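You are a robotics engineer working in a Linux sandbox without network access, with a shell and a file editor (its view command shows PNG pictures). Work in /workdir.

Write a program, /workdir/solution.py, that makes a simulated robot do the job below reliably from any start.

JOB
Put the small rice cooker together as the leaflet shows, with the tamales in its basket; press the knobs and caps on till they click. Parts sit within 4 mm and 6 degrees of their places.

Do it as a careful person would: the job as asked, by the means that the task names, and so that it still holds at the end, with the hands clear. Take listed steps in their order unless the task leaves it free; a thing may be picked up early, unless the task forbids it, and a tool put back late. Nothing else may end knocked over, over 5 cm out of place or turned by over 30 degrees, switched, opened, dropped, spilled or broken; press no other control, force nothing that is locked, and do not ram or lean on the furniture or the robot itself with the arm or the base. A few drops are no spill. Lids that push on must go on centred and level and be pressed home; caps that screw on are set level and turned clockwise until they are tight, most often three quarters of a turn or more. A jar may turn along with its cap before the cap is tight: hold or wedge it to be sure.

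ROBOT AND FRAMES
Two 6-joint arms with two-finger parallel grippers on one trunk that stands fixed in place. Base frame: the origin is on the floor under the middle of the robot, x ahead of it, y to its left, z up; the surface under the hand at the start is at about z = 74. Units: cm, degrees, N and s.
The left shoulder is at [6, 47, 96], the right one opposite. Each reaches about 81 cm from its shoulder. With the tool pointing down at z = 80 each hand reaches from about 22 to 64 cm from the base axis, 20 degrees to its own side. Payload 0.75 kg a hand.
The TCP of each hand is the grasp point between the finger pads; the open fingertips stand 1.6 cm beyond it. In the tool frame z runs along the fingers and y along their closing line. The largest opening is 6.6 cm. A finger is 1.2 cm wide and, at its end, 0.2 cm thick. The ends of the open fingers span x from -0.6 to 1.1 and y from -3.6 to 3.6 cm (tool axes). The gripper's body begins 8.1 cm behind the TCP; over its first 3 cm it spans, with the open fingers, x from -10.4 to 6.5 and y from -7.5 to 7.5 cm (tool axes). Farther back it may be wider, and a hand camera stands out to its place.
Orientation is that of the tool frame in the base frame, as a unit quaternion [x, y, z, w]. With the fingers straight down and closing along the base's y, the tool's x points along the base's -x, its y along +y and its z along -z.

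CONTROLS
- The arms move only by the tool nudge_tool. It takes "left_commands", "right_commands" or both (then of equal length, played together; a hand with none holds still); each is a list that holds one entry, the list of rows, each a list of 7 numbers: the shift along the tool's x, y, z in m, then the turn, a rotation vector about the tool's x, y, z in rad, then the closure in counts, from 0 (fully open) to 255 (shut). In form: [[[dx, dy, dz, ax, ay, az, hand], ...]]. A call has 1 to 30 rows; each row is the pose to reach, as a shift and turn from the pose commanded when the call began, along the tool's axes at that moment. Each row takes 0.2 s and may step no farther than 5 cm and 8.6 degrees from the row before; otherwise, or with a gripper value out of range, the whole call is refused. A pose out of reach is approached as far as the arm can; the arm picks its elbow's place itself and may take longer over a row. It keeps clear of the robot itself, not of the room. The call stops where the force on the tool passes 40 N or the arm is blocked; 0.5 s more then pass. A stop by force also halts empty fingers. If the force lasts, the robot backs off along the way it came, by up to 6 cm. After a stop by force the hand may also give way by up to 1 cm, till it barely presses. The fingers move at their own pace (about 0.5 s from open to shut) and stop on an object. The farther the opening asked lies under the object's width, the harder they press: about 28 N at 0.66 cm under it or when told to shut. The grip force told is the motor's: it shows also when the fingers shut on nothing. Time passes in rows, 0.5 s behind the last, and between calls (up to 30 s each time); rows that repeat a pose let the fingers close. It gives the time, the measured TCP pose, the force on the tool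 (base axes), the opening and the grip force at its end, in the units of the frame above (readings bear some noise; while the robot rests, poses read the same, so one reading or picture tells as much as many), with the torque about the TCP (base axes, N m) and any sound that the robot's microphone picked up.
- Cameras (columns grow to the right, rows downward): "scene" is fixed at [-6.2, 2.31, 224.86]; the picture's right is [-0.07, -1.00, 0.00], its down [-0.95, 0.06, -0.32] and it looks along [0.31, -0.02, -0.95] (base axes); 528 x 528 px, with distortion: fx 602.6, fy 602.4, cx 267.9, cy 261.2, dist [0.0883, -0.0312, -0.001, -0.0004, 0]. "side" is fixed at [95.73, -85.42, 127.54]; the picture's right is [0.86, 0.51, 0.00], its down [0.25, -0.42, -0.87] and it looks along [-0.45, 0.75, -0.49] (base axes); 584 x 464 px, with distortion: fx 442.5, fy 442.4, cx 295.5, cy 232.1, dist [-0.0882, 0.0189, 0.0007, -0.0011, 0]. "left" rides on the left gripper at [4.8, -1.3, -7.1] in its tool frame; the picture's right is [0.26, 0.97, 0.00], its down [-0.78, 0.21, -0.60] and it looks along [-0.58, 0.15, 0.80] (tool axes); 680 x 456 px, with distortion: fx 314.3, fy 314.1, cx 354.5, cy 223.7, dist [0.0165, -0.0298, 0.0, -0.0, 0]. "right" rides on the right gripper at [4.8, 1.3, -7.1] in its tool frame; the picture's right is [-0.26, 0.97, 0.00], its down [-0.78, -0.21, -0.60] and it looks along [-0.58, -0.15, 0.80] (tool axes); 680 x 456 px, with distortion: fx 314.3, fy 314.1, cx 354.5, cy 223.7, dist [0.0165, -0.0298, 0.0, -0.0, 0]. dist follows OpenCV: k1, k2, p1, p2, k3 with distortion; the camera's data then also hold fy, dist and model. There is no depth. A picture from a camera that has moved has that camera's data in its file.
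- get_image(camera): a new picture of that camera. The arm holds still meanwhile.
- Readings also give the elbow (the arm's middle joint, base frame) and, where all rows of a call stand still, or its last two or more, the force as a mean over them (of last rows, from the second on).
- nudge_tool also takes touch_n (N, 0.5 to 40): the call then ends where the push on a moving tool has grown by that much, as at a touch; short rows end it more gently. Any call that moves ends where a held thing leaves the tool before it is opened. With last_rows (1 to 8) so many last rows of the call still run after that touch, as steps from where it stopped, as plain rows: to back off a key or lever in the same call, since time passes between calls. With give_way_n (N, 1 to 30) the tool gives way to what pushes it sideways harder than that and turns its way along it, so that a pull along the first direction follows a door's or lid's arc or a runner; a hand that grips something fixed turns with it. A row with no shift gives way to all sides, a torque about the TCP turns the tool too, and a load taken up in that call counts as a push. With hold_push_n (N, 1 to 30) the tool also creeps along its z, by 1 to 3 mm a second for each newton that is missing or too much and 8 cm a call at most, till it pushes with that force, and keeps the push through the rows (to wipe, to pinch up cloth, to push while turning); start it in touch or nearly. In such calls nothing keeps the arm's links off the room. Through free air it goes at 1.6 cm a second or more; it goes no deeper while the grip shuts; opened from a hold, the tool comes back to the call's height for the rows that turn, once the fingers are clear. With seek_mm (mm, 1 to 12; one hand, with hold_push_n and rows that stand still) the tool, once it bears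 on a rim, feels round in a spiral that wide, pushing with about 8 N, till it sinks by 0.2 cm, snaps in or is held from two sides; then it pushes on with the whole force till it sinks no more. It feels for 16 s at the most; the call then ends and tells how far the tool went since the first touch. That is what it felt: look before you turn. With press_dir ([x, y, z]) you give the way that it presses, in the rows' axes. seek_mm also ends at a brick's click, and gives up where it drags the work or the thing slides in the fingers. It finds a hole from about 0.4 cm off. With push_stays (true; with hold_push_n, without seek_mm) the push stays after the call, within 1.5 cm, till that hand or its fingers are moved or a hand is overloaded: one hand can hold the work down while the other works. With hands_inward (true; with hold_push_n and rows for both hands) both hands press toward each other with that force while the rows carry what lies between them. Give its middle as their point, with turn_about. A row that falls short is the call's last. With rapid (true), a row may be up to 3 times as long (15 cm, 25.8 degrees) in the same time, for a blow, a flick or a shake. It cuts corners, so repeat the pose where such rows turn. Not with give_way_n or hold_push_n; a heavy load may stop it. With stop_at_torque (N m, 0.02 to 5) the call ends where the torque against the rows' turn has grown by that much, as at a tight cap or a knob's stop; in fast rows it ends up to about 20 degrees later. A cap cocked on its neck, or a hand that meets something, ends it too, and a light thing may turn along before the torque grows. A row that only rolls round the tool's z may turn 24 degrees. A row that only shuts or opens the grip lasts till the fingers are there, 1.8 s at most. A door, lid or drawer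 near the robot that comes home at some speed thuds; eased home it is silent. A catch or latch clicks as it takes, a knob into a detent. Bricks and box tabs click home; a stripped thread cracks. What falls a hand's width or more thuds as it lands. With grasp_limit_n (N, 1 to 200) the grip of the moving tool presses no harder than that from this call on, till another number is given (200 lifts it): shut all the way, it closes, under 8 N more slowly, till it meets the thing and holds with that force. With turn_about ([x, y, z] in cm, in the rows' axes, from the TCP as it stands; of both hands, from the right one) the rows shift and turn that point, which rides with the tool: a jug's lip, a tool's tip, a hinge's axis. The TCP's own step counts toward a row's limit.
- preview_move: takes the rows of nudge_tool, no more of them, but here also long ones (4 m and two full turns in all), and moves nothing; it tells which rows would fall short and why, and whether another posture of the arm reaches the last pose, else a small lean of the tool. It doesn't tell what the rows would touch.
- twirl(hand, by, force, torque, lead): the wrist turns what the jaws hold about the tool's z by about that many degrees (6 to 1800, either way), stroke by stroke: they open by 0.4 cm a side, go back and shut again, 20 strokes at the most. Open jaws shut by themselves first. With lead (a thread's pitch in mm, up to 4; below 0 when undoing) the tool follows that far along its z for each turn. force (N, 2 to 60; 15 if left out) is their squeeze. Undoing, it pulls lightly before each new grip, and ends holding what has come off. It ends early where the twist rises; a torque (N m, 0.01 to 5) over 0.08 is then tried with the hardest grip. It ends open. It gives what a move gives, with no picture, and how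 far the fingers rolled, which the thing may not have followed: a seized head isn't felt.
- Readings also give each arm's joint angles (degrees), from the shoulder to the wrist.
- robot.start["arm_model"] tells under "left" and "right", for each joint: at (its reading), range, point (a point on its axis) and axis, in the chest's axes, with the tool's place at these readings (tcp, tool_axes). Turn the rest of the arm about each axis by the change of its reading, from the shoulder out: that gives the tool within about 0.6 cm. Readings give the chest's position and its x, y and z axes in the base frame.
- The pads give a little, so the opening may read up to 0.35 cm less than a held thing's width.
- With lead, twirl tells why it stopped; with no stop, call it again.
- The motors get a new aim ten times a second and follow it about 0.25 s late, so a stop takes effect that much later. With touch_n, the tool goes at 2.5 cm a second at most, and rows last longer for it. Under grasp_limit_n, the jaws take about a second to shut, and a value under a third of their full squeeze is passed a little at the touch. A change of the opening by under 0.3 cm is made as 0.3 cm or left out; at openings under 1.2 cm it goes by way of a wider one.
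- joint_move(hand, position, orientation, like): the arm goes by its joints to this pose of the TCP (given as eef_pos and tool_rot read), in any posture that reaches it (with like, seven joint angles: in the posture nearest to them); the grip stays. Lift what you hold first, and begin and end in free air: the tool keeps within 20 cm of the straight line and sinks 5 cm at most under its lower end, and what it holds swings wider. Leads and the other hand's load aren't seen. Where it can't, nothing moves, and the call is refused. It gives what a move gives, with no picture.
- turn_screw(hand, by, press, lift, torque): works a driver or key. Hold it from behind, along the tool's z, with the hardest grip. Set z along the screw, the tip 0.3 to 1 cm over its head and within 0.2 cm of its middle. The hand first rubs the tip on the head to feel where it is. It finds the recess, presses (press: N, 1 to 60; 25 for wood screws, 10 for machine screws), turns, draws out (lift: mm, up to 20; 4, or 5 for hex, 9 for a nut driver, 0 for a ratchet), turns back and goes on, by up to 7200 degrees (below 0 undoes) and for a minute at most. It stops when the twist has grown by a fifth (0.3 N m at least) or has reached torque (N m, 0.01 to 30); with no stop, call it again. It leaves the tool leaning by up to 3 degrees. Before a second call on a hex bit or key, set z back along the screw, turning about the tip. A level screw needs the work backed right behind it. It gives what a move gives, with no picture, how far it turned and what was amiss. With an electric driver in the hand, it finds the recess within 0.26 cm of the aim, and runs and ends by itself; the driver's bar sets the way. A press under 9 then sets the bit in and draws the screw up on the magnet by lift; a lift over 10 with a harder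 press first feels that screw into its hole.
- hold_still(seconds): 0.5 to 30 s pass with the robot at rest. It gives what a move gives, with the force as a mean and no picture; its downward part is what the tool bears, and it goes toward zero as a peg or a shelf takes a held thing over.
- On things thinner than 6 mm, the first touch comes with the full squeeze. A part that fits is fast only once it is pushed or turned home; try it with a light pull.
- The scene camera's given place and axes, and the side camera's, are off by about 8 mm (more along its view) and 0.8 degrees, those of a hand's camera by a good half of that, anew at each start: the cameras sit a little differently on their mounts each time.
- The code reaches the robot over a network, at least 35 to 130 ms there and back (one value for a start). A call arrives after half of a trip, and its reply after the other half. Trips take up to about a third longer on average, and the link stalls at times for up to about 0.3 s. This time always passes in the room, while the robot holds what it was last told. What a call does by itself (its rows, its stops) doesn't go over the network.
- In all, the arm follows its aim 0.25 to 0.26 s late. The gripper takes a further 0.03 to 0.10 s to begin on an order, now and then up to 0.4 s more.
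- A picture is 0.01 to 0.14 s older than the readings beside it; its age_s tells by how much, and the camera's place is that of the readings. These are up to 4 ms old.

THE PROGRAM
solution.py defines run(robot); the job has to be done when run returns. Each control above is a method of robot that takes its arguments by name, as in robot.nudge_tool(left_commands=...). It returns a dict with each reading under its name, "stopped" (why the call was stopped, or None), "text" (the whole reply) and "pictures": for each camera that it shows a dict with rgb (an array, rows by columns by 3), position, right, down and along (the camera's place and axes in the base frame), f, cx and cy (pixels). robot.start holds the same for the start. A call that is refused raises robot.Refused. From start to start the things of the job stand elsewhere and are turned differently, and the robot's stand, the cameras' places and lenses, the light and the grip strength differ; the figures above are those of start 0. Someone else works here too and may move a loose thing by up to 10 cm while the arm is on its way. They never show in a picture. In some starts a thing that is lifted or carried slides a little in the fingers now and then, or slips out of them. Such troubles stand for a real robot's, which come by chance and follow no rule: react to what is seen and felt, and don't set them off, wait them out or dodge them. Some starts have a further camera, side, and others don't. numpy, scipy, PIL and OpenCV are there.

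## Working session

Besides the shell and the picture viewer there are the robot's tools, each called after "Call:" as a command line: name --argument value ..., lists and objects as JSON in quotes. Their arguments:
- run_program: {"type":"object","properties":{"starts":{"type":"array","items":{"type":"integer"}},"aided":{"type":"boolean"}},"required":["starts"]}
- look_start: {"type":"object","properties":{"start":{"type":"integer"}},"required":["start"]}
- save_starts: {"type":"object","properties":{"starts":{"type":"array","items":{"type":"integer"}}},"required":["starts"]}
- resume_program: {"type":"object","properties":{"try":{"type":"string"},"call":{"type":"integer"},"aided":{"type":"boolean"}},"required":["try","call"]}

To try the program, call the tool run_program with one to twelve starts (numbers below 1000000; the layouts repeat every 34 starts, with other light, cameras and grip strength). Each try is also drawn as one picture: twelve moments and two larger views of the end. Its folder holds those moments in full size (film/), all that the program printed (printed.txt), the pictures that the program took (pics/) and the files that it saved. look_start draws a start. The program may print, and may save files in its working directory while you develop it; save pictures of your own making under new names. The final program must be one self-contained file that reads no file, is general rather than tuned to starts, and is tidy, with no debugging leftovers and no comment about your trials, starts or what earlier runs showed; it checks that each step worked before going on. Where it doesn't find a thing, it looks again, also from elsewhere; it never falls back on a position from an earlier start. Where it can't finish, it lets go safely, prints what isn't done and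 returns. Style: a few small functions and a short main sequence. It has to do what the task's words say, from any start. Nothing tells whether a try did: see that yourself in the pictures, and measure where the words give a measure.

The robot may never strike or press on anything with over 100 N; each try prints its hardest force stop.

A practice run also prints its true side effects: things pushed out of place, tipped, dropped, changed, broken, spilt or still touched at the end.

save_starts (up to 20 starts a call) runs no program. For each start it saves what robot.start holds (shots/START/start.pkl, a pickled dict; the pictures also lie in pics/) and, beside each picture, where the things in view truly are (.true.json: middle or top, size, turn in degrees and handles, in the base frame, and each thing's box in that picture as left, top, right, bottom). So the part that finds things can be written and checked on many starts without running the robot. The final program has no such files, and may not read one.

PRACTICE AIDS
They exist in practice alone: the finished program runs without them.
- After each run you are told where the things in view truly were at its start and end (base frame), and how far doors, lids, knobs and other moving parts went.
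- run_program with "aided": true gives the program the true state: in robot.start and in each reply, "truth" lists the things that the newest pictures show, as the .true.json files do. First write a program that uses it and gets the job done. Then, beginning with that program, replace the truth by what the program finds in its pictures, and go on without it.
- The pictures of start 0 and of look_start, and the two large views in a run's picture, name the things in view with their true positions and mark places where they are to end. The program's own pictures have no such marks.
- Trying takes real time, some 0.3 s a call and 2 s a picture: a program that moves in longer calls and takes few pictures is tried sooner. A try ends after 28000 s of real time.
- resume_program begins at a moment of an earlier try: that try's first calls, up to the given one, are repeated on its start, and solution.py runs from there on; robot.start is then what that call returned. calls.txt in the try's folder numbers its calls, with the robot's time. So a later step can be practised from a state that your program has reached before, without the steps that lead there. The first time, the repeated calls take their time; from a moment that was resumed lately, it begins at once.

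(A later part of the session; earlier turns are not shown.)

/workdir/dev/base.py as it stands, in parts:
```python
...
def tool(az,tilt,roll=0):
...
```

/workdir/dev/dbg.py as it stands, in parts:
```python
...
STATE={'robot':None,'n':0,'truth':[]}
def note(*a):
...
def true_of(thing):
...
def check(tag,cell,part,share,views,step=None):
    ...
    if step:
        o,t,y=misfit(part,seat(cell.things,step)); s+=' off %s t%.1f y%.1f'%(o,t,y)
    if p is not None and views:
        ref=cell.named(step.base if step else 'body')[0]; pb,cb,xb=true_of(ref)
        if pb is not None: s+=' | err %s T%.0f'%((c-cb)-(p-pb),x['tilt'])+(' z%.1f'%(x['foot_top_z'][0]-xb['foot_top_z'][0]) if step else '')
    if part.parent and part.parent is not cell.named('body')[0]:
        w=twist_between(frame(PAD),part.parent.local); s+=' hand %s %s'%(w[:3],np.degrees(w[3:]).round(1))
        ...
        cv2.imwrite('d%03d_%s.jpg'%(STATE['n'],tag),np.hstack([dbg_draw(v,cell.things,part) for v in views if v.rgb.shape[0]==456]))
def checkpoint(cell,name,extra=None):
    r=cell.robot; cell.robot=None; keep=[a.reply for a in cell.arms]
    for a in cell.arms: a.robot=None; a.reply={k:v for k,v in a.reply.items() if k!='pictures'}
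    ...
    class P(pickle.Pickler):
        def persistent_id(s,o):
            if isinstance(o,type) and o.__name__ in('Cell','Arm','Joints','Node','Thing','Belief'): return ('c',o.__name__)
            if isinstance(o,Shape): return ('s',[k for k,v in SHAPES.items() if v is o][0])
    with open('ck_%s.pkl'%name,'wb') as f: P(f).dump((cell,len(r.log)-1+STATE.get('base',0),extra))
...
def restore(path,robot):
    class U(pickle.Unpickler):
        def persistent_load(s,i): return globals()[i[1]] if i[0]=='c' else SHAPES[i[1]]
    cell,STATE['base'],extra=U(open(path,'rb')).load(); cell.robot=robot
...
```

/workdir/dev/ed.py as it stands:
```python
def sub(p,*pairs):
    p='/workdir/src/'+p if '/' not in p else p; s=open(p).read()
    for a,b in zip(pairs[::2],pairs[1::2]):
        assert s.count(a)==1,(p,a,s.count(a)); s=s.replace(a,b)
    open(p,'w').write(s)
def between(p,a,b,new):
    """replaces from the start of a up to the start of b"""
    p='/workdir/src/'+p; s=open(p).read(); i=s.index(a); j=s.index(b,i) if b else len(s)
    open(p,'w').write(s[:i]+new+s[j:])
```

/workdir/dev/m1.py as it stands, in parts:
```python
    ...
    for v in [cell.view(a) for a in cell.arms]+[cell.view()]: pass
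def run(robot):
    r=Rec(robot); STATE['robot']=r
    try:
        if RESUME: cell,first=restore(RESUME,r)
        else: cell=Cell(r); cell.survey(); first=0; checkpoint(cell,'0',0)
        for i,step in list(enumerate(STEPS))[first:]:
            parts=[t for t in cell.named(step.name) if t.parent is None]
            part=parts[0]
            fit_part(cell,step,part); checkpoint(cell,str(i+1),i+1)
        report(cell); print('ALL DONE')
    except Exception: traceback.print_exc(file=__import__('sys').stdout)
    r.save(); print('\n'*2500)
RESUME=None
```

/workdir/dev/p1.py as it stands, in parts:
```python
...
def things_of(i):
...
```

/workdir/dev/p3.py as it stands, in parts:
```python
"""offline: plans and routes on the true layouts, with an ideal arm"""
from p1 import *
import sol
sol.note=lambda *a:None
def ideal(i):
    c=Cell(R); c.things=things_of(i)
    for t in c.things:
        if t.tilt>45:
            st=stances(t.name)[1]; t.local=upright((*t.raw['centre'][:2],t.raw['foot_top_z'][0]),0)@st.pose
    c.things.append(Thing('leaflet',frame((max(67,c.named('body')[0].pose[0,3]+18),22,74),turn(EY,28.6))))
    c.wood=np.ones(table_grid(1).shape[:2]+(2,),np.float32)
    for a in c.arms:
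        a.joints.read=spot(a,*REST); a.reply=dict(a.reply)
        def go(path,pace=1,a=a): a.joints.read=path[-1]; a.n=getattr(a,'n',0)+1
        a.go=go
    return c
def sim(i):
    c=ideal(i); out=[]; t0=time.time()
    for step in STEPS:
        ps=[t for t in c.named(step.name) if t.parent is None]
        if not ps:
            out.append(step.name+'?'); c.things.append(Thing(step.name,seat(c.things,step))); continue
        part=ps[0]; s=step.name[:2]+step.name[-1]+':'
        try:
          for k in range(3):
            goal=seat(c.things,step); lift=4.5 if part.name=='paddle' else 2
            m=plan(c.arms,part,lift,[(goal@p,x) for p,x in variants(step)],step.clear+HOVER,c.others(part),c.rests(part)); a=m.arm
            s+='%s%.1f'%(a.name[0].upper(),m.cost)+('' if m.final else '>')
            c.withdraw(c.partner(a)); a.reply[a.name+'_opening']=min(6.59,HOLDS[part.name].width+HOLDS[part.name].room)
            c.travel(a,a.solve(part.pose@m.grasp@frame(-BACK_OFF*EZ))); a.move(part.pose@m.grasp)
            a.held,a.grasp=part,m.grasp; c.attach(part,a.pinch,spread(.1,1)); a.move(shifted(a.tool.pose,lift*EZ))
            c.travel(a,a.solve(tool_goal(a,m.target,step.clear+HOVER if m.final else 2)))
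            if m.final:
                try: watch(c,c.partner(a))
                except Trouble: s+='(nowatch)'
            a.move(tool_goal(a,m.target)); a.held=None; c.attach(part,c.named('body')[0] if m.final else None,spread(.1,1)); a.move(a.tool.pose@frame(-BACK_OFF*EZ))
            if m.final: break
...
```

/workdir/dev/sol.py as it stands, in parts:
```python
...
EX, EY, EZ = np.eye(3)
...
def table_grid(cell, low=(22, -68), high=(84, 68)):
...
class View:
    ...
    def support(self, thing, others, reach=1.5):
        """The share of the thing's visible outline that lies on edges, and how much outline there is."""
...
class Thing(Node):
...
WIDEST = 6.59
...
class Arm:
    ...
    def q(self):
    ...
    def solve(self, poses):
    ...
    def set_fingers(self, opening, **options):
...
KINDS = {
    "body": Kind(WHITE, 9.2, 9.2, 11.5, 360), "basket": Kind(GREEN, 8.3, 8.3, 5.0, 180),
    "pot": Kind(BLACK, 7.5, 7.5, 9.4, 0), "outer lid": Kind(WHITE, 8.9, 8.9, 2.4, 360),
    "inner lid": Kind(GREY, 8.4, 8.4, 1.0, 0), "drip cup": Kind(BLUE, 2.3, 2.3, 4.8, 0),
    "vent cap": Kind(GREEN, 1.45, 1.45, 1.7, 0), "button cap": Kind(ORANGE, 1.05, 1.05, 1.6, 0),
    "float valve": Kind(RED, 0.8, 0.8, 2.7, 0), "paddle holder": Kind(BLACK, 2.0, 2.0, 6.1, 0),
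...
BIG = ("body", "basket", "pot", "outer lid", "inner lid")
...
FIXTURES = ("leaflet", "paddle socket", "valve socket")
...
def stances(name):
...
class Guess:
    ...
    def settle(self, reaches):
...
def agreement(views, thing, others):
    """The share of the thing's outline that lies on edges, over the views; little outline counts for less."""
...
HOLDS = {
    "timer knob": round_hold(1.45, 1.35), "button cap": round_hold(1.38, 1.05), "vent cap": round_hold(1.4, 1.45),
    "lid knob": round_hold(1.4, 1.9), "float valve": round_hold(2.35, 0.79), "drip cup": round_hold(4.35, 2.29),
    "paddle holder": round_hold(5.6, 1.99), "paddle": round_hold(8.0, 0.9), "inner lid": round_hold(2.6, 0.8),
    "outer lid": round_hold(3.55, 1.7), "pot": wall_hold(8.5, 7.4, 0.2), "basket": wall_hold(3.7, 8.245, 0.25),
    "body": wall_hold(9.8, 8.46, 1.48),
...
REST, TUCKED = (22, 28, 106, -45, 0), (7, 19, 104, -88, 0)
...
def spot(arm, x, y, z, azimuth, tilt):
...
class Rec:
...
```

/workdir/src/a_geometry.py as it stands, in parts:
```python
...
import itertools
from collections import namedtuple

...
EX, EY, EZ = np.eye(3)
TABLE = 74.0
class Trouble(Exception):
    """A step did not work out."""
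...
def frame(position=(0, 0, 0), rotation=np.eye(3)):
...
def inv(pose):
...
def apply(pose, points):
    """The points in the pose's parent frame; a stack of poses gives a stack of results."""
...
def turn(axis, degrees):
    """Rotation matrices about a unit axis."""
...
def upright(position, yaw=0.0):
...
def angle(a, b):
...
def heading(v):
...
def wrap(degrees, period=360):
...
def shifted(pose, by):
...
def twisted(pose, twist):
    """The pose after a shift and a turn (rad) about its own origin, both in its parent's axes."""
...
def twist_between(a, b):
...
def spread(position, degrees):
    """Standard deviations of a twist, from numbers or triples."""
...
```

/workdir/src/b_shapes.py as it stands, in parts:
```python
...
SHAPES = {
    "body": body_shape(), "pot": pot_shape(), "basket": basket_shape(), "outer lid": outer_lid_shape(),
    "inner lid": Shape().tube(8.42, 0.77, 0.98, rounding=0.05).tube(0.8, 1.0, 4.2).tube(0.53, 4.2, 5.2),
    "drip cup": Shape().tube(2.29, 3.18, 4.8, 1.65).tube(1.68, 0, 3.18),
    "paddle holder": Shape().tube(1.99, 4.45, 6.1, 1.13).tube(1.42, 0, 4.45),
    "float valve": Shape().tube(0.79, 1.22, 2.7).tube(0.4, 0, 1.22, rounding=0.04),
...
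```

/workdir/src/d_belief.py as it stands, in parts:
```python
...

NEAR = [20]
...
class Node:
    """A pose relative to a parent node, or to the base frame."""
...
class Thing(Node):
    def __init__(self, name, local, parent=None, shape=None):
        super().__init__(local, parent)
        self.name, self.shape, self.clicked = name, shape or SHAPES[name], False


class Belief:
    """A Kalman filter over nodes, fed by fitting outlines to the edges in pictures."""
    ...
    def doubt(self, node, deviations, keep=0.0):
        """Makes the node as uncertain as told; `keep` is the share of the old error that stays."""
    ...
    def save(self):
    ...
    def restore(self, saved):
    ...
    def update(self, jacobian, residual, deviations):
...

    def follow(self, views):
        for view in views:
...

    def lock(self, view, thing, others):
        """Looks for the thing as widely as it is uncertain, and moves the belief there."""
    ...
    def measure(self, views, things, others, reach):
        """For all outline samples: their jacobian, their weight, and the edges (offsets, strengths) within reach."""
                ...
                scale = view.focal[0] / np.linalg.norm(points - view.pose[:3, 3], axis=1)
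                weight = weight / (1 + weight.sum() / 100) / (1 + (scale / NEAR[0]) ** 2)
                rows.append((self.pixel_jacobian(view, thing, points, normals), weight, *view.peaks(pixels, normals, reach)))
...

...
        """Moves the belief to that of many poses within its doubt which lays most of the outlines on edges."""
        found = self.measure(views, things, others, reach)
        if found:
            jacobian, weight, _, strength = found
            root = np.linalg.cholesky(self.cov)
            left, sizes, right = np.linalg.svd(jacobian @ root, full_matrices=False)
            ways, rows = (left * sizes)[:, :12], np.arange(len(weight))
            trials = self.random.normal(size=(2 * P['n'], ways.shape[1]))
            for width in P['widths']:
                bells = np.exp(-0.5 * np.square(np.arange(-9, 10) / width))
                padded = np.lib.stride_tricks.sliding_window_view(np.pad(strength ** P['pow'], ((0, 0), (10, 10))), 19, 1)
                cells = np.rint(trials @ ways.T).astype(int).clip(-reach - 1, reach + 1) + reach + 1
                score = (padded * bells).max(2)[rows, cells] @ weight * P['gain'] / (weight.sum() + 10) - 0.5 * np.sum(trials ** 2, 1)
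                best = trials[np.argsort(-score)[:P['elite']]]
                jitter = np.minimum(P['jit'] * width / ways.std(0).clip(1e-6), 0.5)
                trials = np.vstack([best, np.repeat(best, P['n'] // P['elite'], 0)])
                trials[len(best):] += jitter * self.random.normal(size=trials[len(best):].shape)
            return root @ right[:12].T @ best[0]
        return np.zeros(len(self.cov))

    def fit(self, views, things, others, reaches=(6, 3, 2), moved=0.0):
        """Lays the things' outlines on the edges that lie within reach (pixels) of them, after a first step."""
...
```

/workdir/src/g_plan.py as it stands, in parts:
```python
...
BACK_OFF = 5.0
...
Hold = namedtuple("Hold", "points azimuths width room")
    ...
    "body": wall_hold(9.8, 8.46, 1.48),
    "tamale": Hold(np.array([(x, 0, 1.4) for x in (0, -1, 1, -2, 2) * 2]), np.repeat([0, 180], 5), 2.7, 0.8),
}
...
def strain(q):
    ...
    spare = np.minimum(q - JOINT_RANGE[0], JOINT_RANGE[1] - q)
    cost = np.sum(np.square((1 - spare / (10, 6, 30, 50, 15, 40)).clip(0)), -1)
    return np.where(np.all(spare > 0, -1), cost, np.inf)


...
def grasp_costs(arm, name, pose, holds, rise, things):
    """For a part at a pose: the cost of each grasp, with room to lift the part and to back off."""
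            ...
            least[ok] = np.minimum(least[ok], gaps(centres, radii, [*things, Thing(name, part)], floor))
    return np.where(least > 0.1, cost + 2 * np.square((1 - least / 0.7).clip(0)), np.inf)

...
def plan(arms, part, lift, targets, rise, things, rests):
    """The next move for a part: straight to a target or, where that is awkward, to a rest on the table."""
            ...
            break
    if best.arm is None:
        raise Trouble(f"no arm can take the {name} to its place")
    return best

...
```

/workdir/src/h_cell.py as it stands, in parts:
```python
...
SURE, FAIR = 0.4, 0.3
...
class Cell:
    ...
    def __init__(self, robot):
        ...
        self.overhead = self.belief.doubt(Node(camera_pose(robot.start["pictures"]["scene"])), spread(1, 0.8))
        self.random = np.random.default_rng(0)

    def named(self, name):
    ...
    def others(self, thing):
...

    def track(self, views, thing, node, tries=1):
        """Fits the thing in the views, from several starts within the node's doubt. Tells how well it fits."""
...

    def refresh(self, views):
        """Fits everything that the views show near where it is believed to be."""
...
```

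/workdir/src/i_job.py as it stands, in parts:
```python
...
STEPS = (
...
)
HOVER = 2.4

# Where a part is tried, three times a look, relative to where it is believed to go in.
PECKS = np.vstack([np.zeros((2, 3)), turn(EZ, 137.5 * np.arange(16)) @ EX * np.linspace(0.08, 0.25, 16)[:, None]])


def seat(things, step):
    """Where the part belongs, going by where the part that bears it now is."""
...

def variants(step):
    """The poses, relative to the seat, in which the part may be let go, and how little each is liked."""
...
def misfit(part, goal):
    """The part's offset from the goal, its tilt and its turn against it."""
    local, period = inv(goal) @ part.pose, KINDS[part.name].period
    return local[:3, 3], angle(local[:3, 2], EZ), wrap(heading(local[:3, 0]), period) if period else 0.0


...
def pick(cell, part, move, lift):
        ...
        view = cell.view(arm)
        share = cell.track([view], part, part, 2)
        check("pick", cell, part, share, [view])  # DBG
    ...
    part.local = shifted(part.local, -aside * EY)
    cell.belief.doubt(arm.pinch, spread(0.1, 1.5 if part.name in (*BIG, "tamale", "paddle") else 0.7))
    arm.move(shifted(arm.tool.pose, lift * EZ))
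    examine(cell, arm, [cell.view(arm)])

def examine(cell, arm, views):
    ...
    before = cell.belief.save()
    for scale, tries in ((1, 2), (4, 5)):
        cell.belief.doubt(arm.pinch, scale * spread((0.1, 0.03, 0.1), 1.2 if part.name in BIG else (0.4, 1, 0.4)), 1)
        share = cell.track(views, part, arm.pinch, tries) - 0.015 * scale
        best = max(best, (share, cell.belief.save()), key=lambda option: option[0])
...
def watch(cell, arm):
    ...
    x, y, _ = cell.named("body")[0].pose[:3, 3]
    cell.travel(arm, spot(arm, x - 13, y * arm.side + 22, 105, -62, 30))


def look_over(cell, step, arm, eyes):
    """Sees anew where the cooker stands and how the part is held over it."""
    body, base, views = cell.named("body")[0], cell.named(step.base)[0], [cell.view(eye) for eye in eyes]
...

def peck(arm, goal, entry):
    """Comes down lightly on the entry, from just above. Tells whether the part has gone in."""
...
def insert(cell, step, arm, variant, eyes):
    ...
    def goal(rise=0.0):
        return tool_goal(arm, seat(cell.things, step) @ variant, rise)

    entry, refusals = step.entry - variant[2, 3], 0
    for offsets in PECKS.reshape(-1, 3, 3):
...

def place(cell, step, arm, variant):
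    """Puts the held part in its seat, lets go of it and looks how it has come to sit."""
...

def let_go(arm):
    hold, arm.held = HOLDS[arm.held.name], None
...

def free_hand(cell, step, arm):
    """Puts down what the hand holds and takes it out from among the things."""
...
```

```bash
cd /workdir/dev
python - <<'E'
from ed import *
between('d_belief.py','    def grope','    def fit','''    def grope(self, views, things, others, reach=30):
        """The step, of very many within the doubt, that lays most of the things' outlines on edges."""
        found = self.measure(views, things, others, reach)
        if not found:
            return 0.0
        jacobian, weight, _, strength = found
        root = np.linalg.cholesky(self.cov)
        left, sizes, right = np.linalg.svd(jacobian @ root, full_matrices=False)
        ways, rows = (left * sizes)[:, :12], np.arange(len(weight))
        nearby = np.lib.stride_tricks.sliding_window_view(np.pad(strength ** 2, ((0, 0), (10, 10))), 19, 1)
        trials = 1.2 * self.random.normal(size=(6000, ways.shape[1]))
        for width in (4, 3, 2.3, 1.8, 1.4, 1.2):
            profile = (nearby * np.exp(-0.5 * np.square(np.arange(-9, 10) / width))).max(2)
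            cells = np.rint(trials @ ways.T).astype(int).clip(-reach - 1, reach + 1) + reach + 1
            score = 400 * profile[rows, cells] @ weight / (weight.sum() + 10) - 0.5 * np.sum(trials ** 2, 1)
            best = trials[np.argsort(-score)[:200]]
            jitter = np.minimum(0.35 * width / (ways.std(0) + 1e-6), 0.5) * self.random.normal(size=(15, *best.shape))
            trials = np.vstack([best, *(best + jitter)])
        return root @ right[:12].T @ best[0]

''')
sub('d_belief.py',"NEAR = [20]\nP = dict(widths=(4, 3, 2.3, 1.8, 1.4, 1.2), pow=2, gain=150, elite=200, n=4000, jit=0.35)\n",'','(scale / NEAR[0])','(scale / 20)',
'''    def follow(self, views):''','''    def level(self, node, height):
        """Takes in that the node stands level on its parent, at this height."""
        residual = np.array([height - node.local[2, 3], node.local[1, 2], -node.local[0, 2]])
        self.update(np.eye(len(self.cov))[self.slots[node]][2:5], residual, spread(0.03, 0.15)[2:5])

    def follow(self, views):''')
between('h_cell.py','    def track(','    def refresh','''    def track(self, views, thing):
        """Finds the thing in the views, anywhere within its doubt. Tells how well it fits."""
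        belief, before, outcomes = self.belief, self.belief.save(), []
        for guides in ([], views, views[::-1][:1]):
            for view in guides:
                belief.lock(view, thing, self.things)
            belief.fit(views, [thing], self.things, (4, 2.5), belief.grope(views, [thing], self.things))
            share = max(agreement([view], thing, self.things) for view in views)
            outcomes.append((agreement(views, thing, self.things), share, belief.save()))
            belief.restore(before)
            if outcomes[-1][0] > 0.5:
                break
        _, share, state = max(outcomes, key=lambda outcome: outcome[0])
        belief.restore(state if share > FAIR else before)
        belief.follow(views)
        return share

''')
sub('h_cell.py','        self.random = np.random.default_rng(0)\n','')
sub('d_belief.py','self.name, self.shape, self.clicked = name, shape or SHAPES[name], False','self.name, self.shape = name, shape or SHAPES[name]\n        self.step, self.placings, self.clicked = None, 0, False')
sub('g_plan.py','''    cost = np.sum(np.square((1 - spare / (10, 6, 30, 50, 15, 40)).clip(0)), -1)
''','''    cost = np.sum(np.square((1 - spare / (10, 6, 30, 50, 15, 40)).clip(0)), -1) + np.square((3.4 - q[..., 2] / 7).clip(0))
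''','Hold(np.array([(x, 0, 1.4) for x in (0, -1, 1, -2, 2) * 2]), np.repeat([0, 180], 5), 2.7, 0.8)','Hold(np.array([(x, 0, 1.7) for x in (0, -1, 1, -2, 2) * 2]), np.repeat([0, 180], 5), 2.7, 0.7)',
'cost + 2 * np.square((1 - least / 0.7).clip(0))','cost + (6 if name == "tamale" else 2) * np.square((1 - least / 0.7).clip(0))')
between('i_job.py','def seat(','def variants','''def ideal(step):
    """The part's place in the body's frame."""
    below = next((ideal(other) for other in STEPS if other.name == step.base), np.eye(4))
    return below @ upright(step.offset, step.yaw)


def seat(things, step, trueness=0.0):
    """Where the part belongs: on its base as that now sits or, with more trueness, as that ought to sit."""
    base, body = (next(thing for thing in things if thing.name == name) for name in (step.base, "body"))
    axes = body.pose[:3, :3]
    if step.base in TURNABLE:
        axes = axes @ turn(EZ, wrap(heading((inv(body.pose) @ base.pose)[:3, 0]), KINDS[step.base].period))
    pose = frame(base.pose[:3, 3], axes) @ upright(step.offset, step.yaw)
    return twisted(pose, twist_between(pose, body.pose @ ideal(step)) * trueness * [1, 1, 0, 0, 0, 1])


''')
sub('i_job.py','HOVER = 2.4\n','HOVER = 2.4\nTURNABLE = ("basket", "outer lid")\nWATCHED = (*BIG, "tamale", "paddle")\n',
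'''    """The part's offset from the goal, its tilt and its turn against it."""
    local, period = inv(goal) @ part.pose, KINDS[part.name].period
    return local[:3, 3], angle(local[:3, 2], EZ), wrap(heading(local[:3, 0]), period) if period else 0.0
''','''    """How far the part's middle is aside from and above the goal, how far it tilts and how far it is turned."""
    local, kind = inv(goal) @ part.pose, KINDS[part.name]
    x, y, z = apply(local, kind.height / 2 * EZ)
    yaw = abs(wrap(heading(local[:3, 0]), kind.period)) if kind.period else 0.0
    return np.array([np.hypot(x, y), abs(z - kind.height / 2), angle(local[:3, 2], EZ), yaw])


def fault(things, part):
    """How far the part is off its seat; 1 is as far as is allowed."""
    if part.step.click or part.parent is None:
        return 0.0 if part.clicked else np.inf
    allowed = np.array([0.4, 0.45, 2.6 if part.name in BIG else 6, 3.6 if part.name in TURNABLE else 6])
    truenesses = (0, 0.85) if part.name in WATCHED and part.name != "paddle" else (0,)
    return max((misfit(part, seat(things, part.step, trueness)) / allowed).max() for trueness in truenesses)
''','share = cell.track([view], part, part, 2)','share = cell.track([view], part)',
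'''spread(0.1, 1.5 if part.name in (*BIG, "tamale", "paddle") else 0.7))
    arm.move(shifted(arm.tool.pose, lift * EZ))
''','''spread(0.1, 1.5 if part.name in WATCHED else 0.7))
    arm.move(shifted(arm.tool.pose, lift * EZ))
''','for scale, tries in ((1, 2), (4, 5)):','for scale in (1, 4):','cell.track(views, part, arm.pinch, tries)','cell.track(views, part)',
'''105, -62, 30))
''','''105, -62, 30))
    if arm.opening < WIDEST - 0.3:
        arm.set_fingers(WIDEST)
''')
between('i_job.py','def look_over','def peck','''def see_cooker(cell, step, views):
    """Sees anew where the body and the step's base are, which may have been pushed a little."""
    body, base = cell.named("body")[0], cell.named(step.base)[0]
    cell.belief.doubt(body, spread((0.05, 0.05, 0.01), (0.02, 0.02, 0.15)), 1)
    shares = [cell.track(views, body)]
    if base is not body:
        cell.belief.doubt(base, spread((0.06, 0.06, 0.005), (0.02, 0.02, 1.5 * (step.base in TURNABLE))), 1)
        shares.append(cell.track(views, base))
    if max(shares) < FAIR:
        cell.lost.add(body)
        raise Trouble("the cooker is not where it was")


def look_over(cell, step, eyes):
    """Sees how the first of the hands holds its part over the cooker."""
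    views = [cell.view(eye) for eye in eyes]
    see_cooker(cell, step, views)
    examine(cell, eyes[0], views)
    check("over", cell, eyes[0].held, 0, views, step)  # DBG


''')
sub('i_job.py','            look_over(cell, step, arm, eyes)\n','            look_over(cell, step, eyes)\n','''        return tool_goal(arm, seat(cell.things, step) @ variant, rise)

    entry''','''        return tool_goal(arm, seat(cell.things, step, 0.5 * (step.name == "tamale")) @ variant, rise)

    entry''')
between('i_job.py','def place(','def let_go','''def settle(cell, step, arm, variant, eyes):
    """Shifts the held part within the play of its seat till it is seen to sit well."""
    for allowed in (0.13, 0.16, 0.2, 0.25, np.inf):
        look_over(cell, step, eyes)
        target = seat(cell.things, step, 0.6 * (step.name != "paddle")) @ variant
        if np.all(misfit(arm.held, target) < allowed * np.array([1, 2.2, 15, 11])):
            break
        for rise in (0.4, 0.0):
            arm.move(tool_goal(arm, target, rise), 0.2)


def inspect(cell, part, eyes):
    """Sees how a part that was let go has come to sit, and how its loose neighbours do."""
    views = [cell.view(eye) for eye in eyes]
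    see_cooker(cell, part.step, views)
    for thing in [part] + [other for other in cell.named(part.name) if other is not part and other.parent]:
        cell.belief.doubt(thing, spread((0.1, 0.1, 0.01), (0.1, 0.1, 1.5 * (KINDS[part.name].period > 0))), 1)
        share = cell.track(views, thing)
        _, above, tilt, _ = misfit(thing, seat(cell.things, thing.step))
        check("placed", cell, thing, share, views, thing.step)  # DBG
        if share < FAIR and thing is part and not part.clicked:
            raise Trouble(f"the {part.name} is not to be seen in its place")
        if above < 0.25 and tilt < (1.6 if part.name in BIG else 3) and part.name != "paddle":
            cell.belief.level(thing, part.step.offset[2])
    cell.refresh(views)
    cell.lost.discard(part)
    check("final", cell, part, fault(cell.things, part), [], part.step)  # DBG


def place(cell, step, arm, variant, engaged):
    """Puts the held part in its seat unless it is engaged there, lets go of it and looks how it has come to sit."""
    part, eyes = arm.held, [arm, cell.partner(arm)] if step.name in WATCHED else [arm]
    if not engaged:
        cell.travel(arm, arm.solve(tool_goal(arm, seat(cell.things, step) @ variant, step.clear + HOVER)))
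    for eye in eyes[1:]:
        watch(cell, eye)
    if not engaged:
        insert(cell, step, arm, variant, eyes)
    if step.name in WATCHED:
        settle(cell, step, arm, variant, eyes)
    goal = seat(cell.things, step)
    x, y, _ = (inv(goal) @ part.pose)[:3, 3] * (step.name in WATCHED)
    part.parent, part.local = None, goal @ upright((x, y, 0), heading((inv(goal) @ part.pose)[:3, 0]))
    cell.attach(part, cell.named(step.base)[0], spread((0.15, 0.15, 0.2), 2) if not step.click else spread(0.05, 0.5))
    part.clicked, part.placings = step.click, part.placings + 1
    let_go(arm)
    if step.name in BIG:
        watch(cell, arm)
    inspect(cell, part, eyes)


''')
between('i_job.py','def free_hand',None,'''def free_hand(cell, arm):
    """Puts down what the hand holds and takes it out from among the things."""
    arm.set_fingers(0 if arm.held else max(arm.opening, 1))
    if holding(arm):
        part, grasp = arm.held, np.array([arm.grasp, inv(arm.held.pose) @ arm.tool.pose])
        rest = min(cell.rests(part), key=lambda rest: grasp_costs(
            arm, part.name, rest, grasp, HOVER, cell.others(part)).clip(0, 50).sum())
        if cell.clearance(arm, arm.q[None])[0] < 0.5:
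            arm.move(shifted(arm.tool.pose, 3 * EZ))
        set_down(cell, arm, rest)
    elif arm.held:
        part = arm.held
        below = part.step and misfit(part, seat(cell.things, part.step))[0] < 2
        part.parent, part.local = None, seat(cell.things, part.step) if below else upright((*part.pose[:2, 3], TABLE))
        cell.attach(part, cell.named(part.step.base)[0] if below else None, spread(0.3, 3))
        let_go(arm)
    elif cell.clearance(arm, arm.q[None])[0] < 1.5:
        arm.move(arm.tool.pose @ frame(-BACK_OFF * EZ))


def recover(cell):
    """After trouble: frees the hands and finds what was lost sight of, on the cooker or on the table."""
    for arm in cell.arms:
        free_hand(cell, arm)
    for thing in sorted(cell.lost, key=lambda thing: (thing.name != "body", thing.name)):
        if thing.parent or thing.name == "body":
            for arm in cell.arms:
                watch(cell, arm)
            views = [cell.view(arm) for arm in cell.arms]
            cell.refresh(views)
            cell.belief.doubt(thing, spread(0.7, 4), 1)
            share = cell.track(views, thing)
            check("inspect", cell, thing, share, views)  # DBG
            if share > (FAIR if thing.parent else SURE):
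                cell.lost.discard(thing)
                continue
        cell.search(thing)


def next_move(cell, step, part):
    """The next move for a part on its way to its seat, how far to lift it, and whether it is engaged there."""
    goal = seat(cell.things, step)
    engaged = bool(part.parent) and part.name in WATCHED and np.all(misfit(part, goal) < (1, 0.3, 8, 20))
    lift = 0.2 if engaged else step.clear + 1 if part.parent else 4.5 if part.name == "paddle" else 2.0
    targets = [(goal @ pose, cost) for pose, cost in variants(step)
               if not engaged or angle((goal @ pose)[:3, 0], part.pose[:3, 0]) < 25]
    move = plan(cell.arms, part, lift, targets, 0.5 if engaged else step.clear + HOVER, cell.others(part),
                [] if engaged else cell.rests(part))
    return move, lift, engaged


def advance(cell, step):
    """Makes one move toward getting the step done."""
    parts = [part for part in cell.things if part.step is step] or [part for part in cell.named(step.name) if not part.step]
    options = [(*next_move(cell, step, part), part) for part in parts]
    move, lift, engaged, part = min(options, key=lambda option: option[0].cost)
    if move.arm is None:
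        cell.lost.add(part)
        raise Trouble(f"no arm can take the {part.name} to its place")
    part.step, variant = step, inv(seat(cell.things, step)) @ move.target
    note("plan", step.name, move.arm.name, round(move.cost, 2), move.final, "engaged" * engaged, "tilt", angle(move.grasp[:3, 2], -EZ).round(), "lean", angle(variant[:3, 2], EZ).round(), variant[2, 3].round(1), move.grasp[0, 3].round(1))  # DBG
    pick(cell, part, move, lift)
    if move.final:
        place(cell, step, move.arm, variant, engaged)
    else:
        set_down(cell, move.arm, move.target)


def pending(cell, strict=False):
    """The steps that are not done. A part that is nearly right is corrected a few times, unless it is covered."""
    done = {part.step: part for part in cell.things if part.step and part.parent}
    top = max((i for i, step in enumerate(STEPS) if step in done and step.name in (*BIG, "lid knob")), default=0)
    return [step for i, step in enumerate(STEPS) if step not in done or done[step] in cell.lost or fault(
        cell.things, done[step]) > (1 if strict else np.inf if i < top else 0.62 + 0.1 * done[step].placings)]


def assemble(cell):
    """Works through the steps, with as many moves and fresh attempts as each takes."""
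    attempts, troubled = Counter(), False
    while steps := pending(cell):
        attempts[steps[0]] += 1
        if attempts[steps[0]] > 12:
            raise Trouble(f"the {steps[0].name} could not be put in its place")
        try:
            recover(cell) if troubled else advance(cell, steps[0])
            troubled = False
            checkpoint(cell)  # DBG
        except Trouble as trouble:
            note("TROUBLE", trouble)  # DBG
            troubled = True
''')
sub('a_geometry.py','from collections import namedtuple','from collections import Counter, namedtuple')
sub('g_plan.py','''    if best.arm is None:
        raise Trouble(f"no arm can take the {name} to its place")
''','')
s=open('dbg.py').read()
s=s.replace("def checkpoint(cell,name,extra=None):\n    r=cell.robot;","def checkpoint(cell,extra=None):\n    name=str(len(cell.robot.log)-1+STATE.get('base',0)); r=cell.robot;")
s=s.replace("            if isinstance(o,Shape)","            if isinstance(o,Step): return ('t',STEPS.index(o))\n            if isinstance(o,Shape)").replace("globals()[i[1]] if i[0]=='c' else SHAPES[i[1]]","globals()[i[1]] if i[0]=='c' else STEPS[i[1]] if i[0]=='t' else SHAPES[i[1]]")
s=s.replace("""o,t,y=misfit(part,seat(cell.things,step)); s+=' off %s t%.1f y%.1f'%(o,t,y)""","""L=inv(seat(cell.things,step))@part.pose; _,_,t,y=misfit(part,seat(cell.things,step)); s+=' off %s t%.1f y%.1f'%(L[:3,3],t,y)""")
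s=s.replace("if p is not None and views:","if p is not None and (views or tag=='final'):").replace("if part.parent and part.parent is not cell.named('body')[0]:","if part.parent and not isinstance(part.parent,Thing):")
s=s.replace("""s+=' | err %s T%.0f'%((c-cb)-(p-pb),x['tilt'])""","""s+=' | err %s T%.0f'%(((c-cb)-(p-pb))@cell.named('body')[0].pose[:3,:3],x['tilt'])+(' dy%.0f'%wrap(heading(part.pose[:3,0])-x['yaw']-heading(cell.named('body')[0].pose[:3,0])+true_of(cell.named('body')[0])[2]['yaw'],180) if KINDS[part.name].period else '')""")
open('dbg.py','w').write(s)
open('m1.py','w').write('''def run(robot):
    r=Rec(robot); STATE['robot']=r
    try:
        if RESUME: cell,_=restore(RESUME,r)
        else: cell=Cell(r); cell.survey(); checkpoint(cell)
        assemble(cell)
        for arm in cell.arms: watch(cell,arm)
        [cell.view(a) for a in cell.arms]+[cell.view()]
        print('ALL DONE',[s.name for s in pending(cell,True)])
    except Exception: traceback.print_exc(file=__import__('sys').stdout)
    r.save(); print('\\n'*2500)
RESUME=None
''')
E
cat p1.py
```

```text
"""reachability of the seats"""
from off import *
sys.path.insert(0,'..'); import os; os.chdir('..'); from truths import load
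import pickle
def things_of(i):
    T=truth_things(load(i))
    return T
start=pickle.load(open('shots/0/start.pkl','rb'))
class R: start=start
b=Belief(); arms=[Arm(R,b,h) for h in('left','right')]
zp=3.6; zb=zp+8.66; zi=zb+4.28; zo=zi+.2
SEATS=[('timer knob',(-2.6,-12.9,4.04),0,.9),('button cap',(2.6,-12.9,4.04),0,.9),('pot',(0,0,zp+.5),0,7.5),('basket',(0,0,zb),0,.8),
('tamale',(0,0,zb+1),0,4),('tamale',(0,4.26,zb+1),0,4),('tamale',(0,-4.26,zb+1),0,4),('inner lid',(0,0,zi),0,.8),('outer lid',(0,0,zo),0,5),('float valve',(-5.5,0,zo+1.18),0,1.3),('vent cap',(5.5,0,zo+2.4),0,1.2),('lid knob',(0,0,zi+4.2),0,1),
('paddle holder',(9.3,-8.4,3.95),0,4.5),('drip cup',(-9.3,-8.4,5.22),0,3.2),('paddle',(9.3,-8.4,4.2),48,6)]
if __name__=='__main__':
  for i in range(34):
    T=things_of(i); body=[t for t in T if t.name=='body'][0]; world=[body]; out=[]
    for n,p,yaw,depth in SEATS:
        goal=body.pose@upright(p,yaw); G=grasps(n); s=''
        for a in arms:
            c=grasp_costs(a,n,goal,goal@G,depth+1.2,world); ok=np.isfinite(c)
            s+=a.name[0].upper()+'%d'%np.degrees(np.arccos(-G[ok,2,2].min())).round() if ok.any() else '-'
        out.append(n[:2]+n[-1]+':'+s); world.append(Thing(n,goal))
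    print(i,body.pose[:2,3].round(),' '.join(out),flush=True)
```

```bash
cd /workdir/dev; python - <<'E'
from ed import *
sub('i_job.py','''    shares = [cell.track(views, body)]
    if base is not body:
        cell.belief.doubt(base, spread((0.06, 0.06, 0.005), (0.02, 0.02, 1.5 * (step.base in TURNABLE))), 1)
        shares.append(cell.track(views, base))
    if max(shares) < FAIR:
        cell.lost.add(body)
        raise Trouble("the cooker is not where it was")
''','''    shares = {body: cell.track(views, body)}
    if base is not body:
        cell.belief.doubt(base, spread((0.06, 0.06, 0.005), (0.02, 0.02, 1.5 * (step.base in TURNABLE))), 1)
        shares[base] = cell.track(views, base)
    note("cooker", *np.round(list(shares.values()), 2))  # DBG
    for thing, share in shares.items():
        in_sight = max(view.support(thing, cell.things)[1] for view in views) > 60
        if share < FAIR and (in_sight or max(shares.values()) < FAIR):
            cell.lost |= {body, thing}
            raise Trouble(f"the {thing.name} is not where it was")
''','''        cell.lost.add(part)
        raise Trouble(f"no arm''','''        cell.lost.add(part)
        part.placings += 1
        raise Trouble(f"no arm''')
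open('p3.py','w').write('''"""offline: plans and routes on the true layouts, with an ideal arm"""
from p1 import *
import sol
sol.note=lambda *a:None
sol.check=sol.checkpoint=lambda *a:None
def ideal_cell(i):
    c=Cell(R); c.things=things_of(i)
    for t in c.things:
        if t.tilt>45:
            st=stances(t.name)[1]; t.local=upright((*t.raw['centre'][:2],t.raw['foot_top_z'][0]),LIE.get((i,t.name),0))@st.pose
    c.things.append(Thing('leaflet',frame((max(67,c.named('body')[0].pose[0,3]+18),22,74),turn(EY,28.6))))
    for n in KINDS:
        while n not in FIXTURES and len(c.named(n))<1+2*(n=='tamale'): print(i,'missing',n); c.things.append(Thing(n,upright((30,-50+5*len(c.things)%100,74))))
    c.wood=np.ones(table_grid(1).shape[:2]+(2,),np.float32)
    for a in c.arms:
        a.joints.read=spot(a,*REST); a.reply=dict(a.reply)
        def go(path,pace=1,a=a): a.joints.read=path[-1]; a.n=getattr(a,'n',0)+1
        def fingers(o,a=a,**k): a.reply[a.name+'_opening']=o if o>0 else HOLDS[c.want].width
        a.go=go; a.set_fingers=fingers; a.push=lambda f,a=a:setattr(a,'clicked',True)
    c.view=lambda *a:None; c.track=lambda *a:.7; c.refresh=lambda *a:None; c.search=lambda t:c.lost.discard(t)
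    return c
LIE={}
sol.see_cooker=lambda *a:None
def sim(i):
    c=ideal_cell(i); out=[]; t0=time.time()
    def pk(cell,part,m,lift):
        c.want=part.name; out.append('%s:%s%.1f%s'%(part.name[:2]+part.name[-1],m.arm.name[0].upper(),m.cost,'' if m.final else '>')); PICK(cell,part,m,lift)
    sol.pick=pk; sol.note=lambda *a:out.append('(%s)'%a[1]) if a[0]=='TROUBLE' else None
    try: assemble(c)
    except Trouble as e: out.append('FAIL')
    out=[o for k,o in enumerate(out) if o not in out[:k]]
    print(i,c.named('body')[0].pose[:2,3].round(),' '.join(o for o in out if not(o[-1].isdigit() and float(o.split(':')[1][1:])<2.5)),'%.0fs'%(time.time()-t0),flush=True)
PICK=sol.pick
if __name__=='__main__':
    for i in sys.argv[1:]: sim(int(i))
''')
E
cd ..; python build.py -m rec.py dbg.py; cd dev; time (OMP_NUM_THREADS=1 timeout 550 python p3.py 0 1 5 8 9 > /tmp/o1 2>&1 & OMP_NUM_THREADS=1 timeout 550 python p3.py 11 18 19 21 23 >/tmp/o2 2>&1; wait; cat /tmp/o1 /tmp/o2)
```

```text
0 [52. -0.] tae:L4.1 tae:L3.2 tae:L4.6 22s
1 [50. -2.] tae:L4.1 tae:L3.1 tae:L4.4 20s
5 [49. -2.] tae:R3.4 tae:L3.1 tae:L4.5 26s
8 [51. -2.] tae:L4.1 tae:L3.2 tae:L4.6 21s
9 [51. -0.] tae:L4.1 tae:L3.1 tae:R7.7 22s
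11 [51. -0.] tae:L4.1 tae:L3.0 tae:L4.5 21s
18 [50.  8.] tae:L3.0 tae:L3.4 16s
19 [50. -1.] tae:L4.0 tae:L3.0 tae:L4.1 23s
21 [50. -1.] tae:L4.0 tae:L3.0 20s
23 [50. -1.] tae:R3.4 tae:L3.0 tae:L4.1 21s
real	1m51.205s
user	3m26.373s
sys	0m4.107s
```

```bash
cd /workdir; ls; ls src dev runs | head -150; wc -l src/*
```

```text
build.py
dev
pics
runs
shots
solution.py
src
start0
truths.py
v
dev:
D.json
D1.json
D2.2.json
an1.py
an2.py
an3.py
an4.py
an5.py
an6.py
an7.py
ba.py
ba2.py
base.py
c1.py
c2.py
c3.py
cal_36.pkl
cal_40.pkl
cal_44.pkl
cal_48.pkl
cal_59.pkl
cal_61.pkl
cal_66.pkl
cal_68.pkl
core.py
dbg.py
dims.py
ed.py
ex1.py
ex2.py
ex3.py
fing.py
grid.py
hid.pkl
k1.py
k2.py
k3.py
k4.py
k5.py
k6.py
k7.py
lg.sh
m1.py
m2.py
mont.py
mounts.pkl
o1
o2
off.py
p1.py
p2.py
p3.py
p4.py
p5.py
plot.py
q1.py
q2.py
q3.py
q4.py
q5.py
q6.py
q7.py
q8.py
rec.py
score.py
sol.py
t1.py
t2.py
t3.py
t4.py
t5.py
v1.py
v2.py
v3.py
v4.py
v5.py
v6.py
v7.py
v8.py

runs:
003_start14
004_start0
005_start0
006_start0
006_start1
006_start3
007_start34
008_start36
008_start40
008_start44
008_start48
008_start59
008_start61
008_start66
008_start68
009_start0
010_start0
011_start0
012_start0
012_start1
012_start18
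012_start5
012_start8
012_start9
013_start11
013_start18
013_start19
013_start21
013_start23
013_start29
013_start30
013_start33
013_start5
013_start9

src:
a_geometry.py
b_shapes.py
c_vision.py
d_belief.py
e_arm.py
f_find.py
g_plan.py
h_cell.py
i_job.py
   80 src/a_geometry.py
  182 src/b_shapes.py
  140 src/c_vision.py
  157 src/d_belief.py
  198 src/e_arm.py
  164 src/f_find.py
  132 src/g_plan.py
  232 src/h_cell.py
  385 src/i_job.py
 1670 total
```

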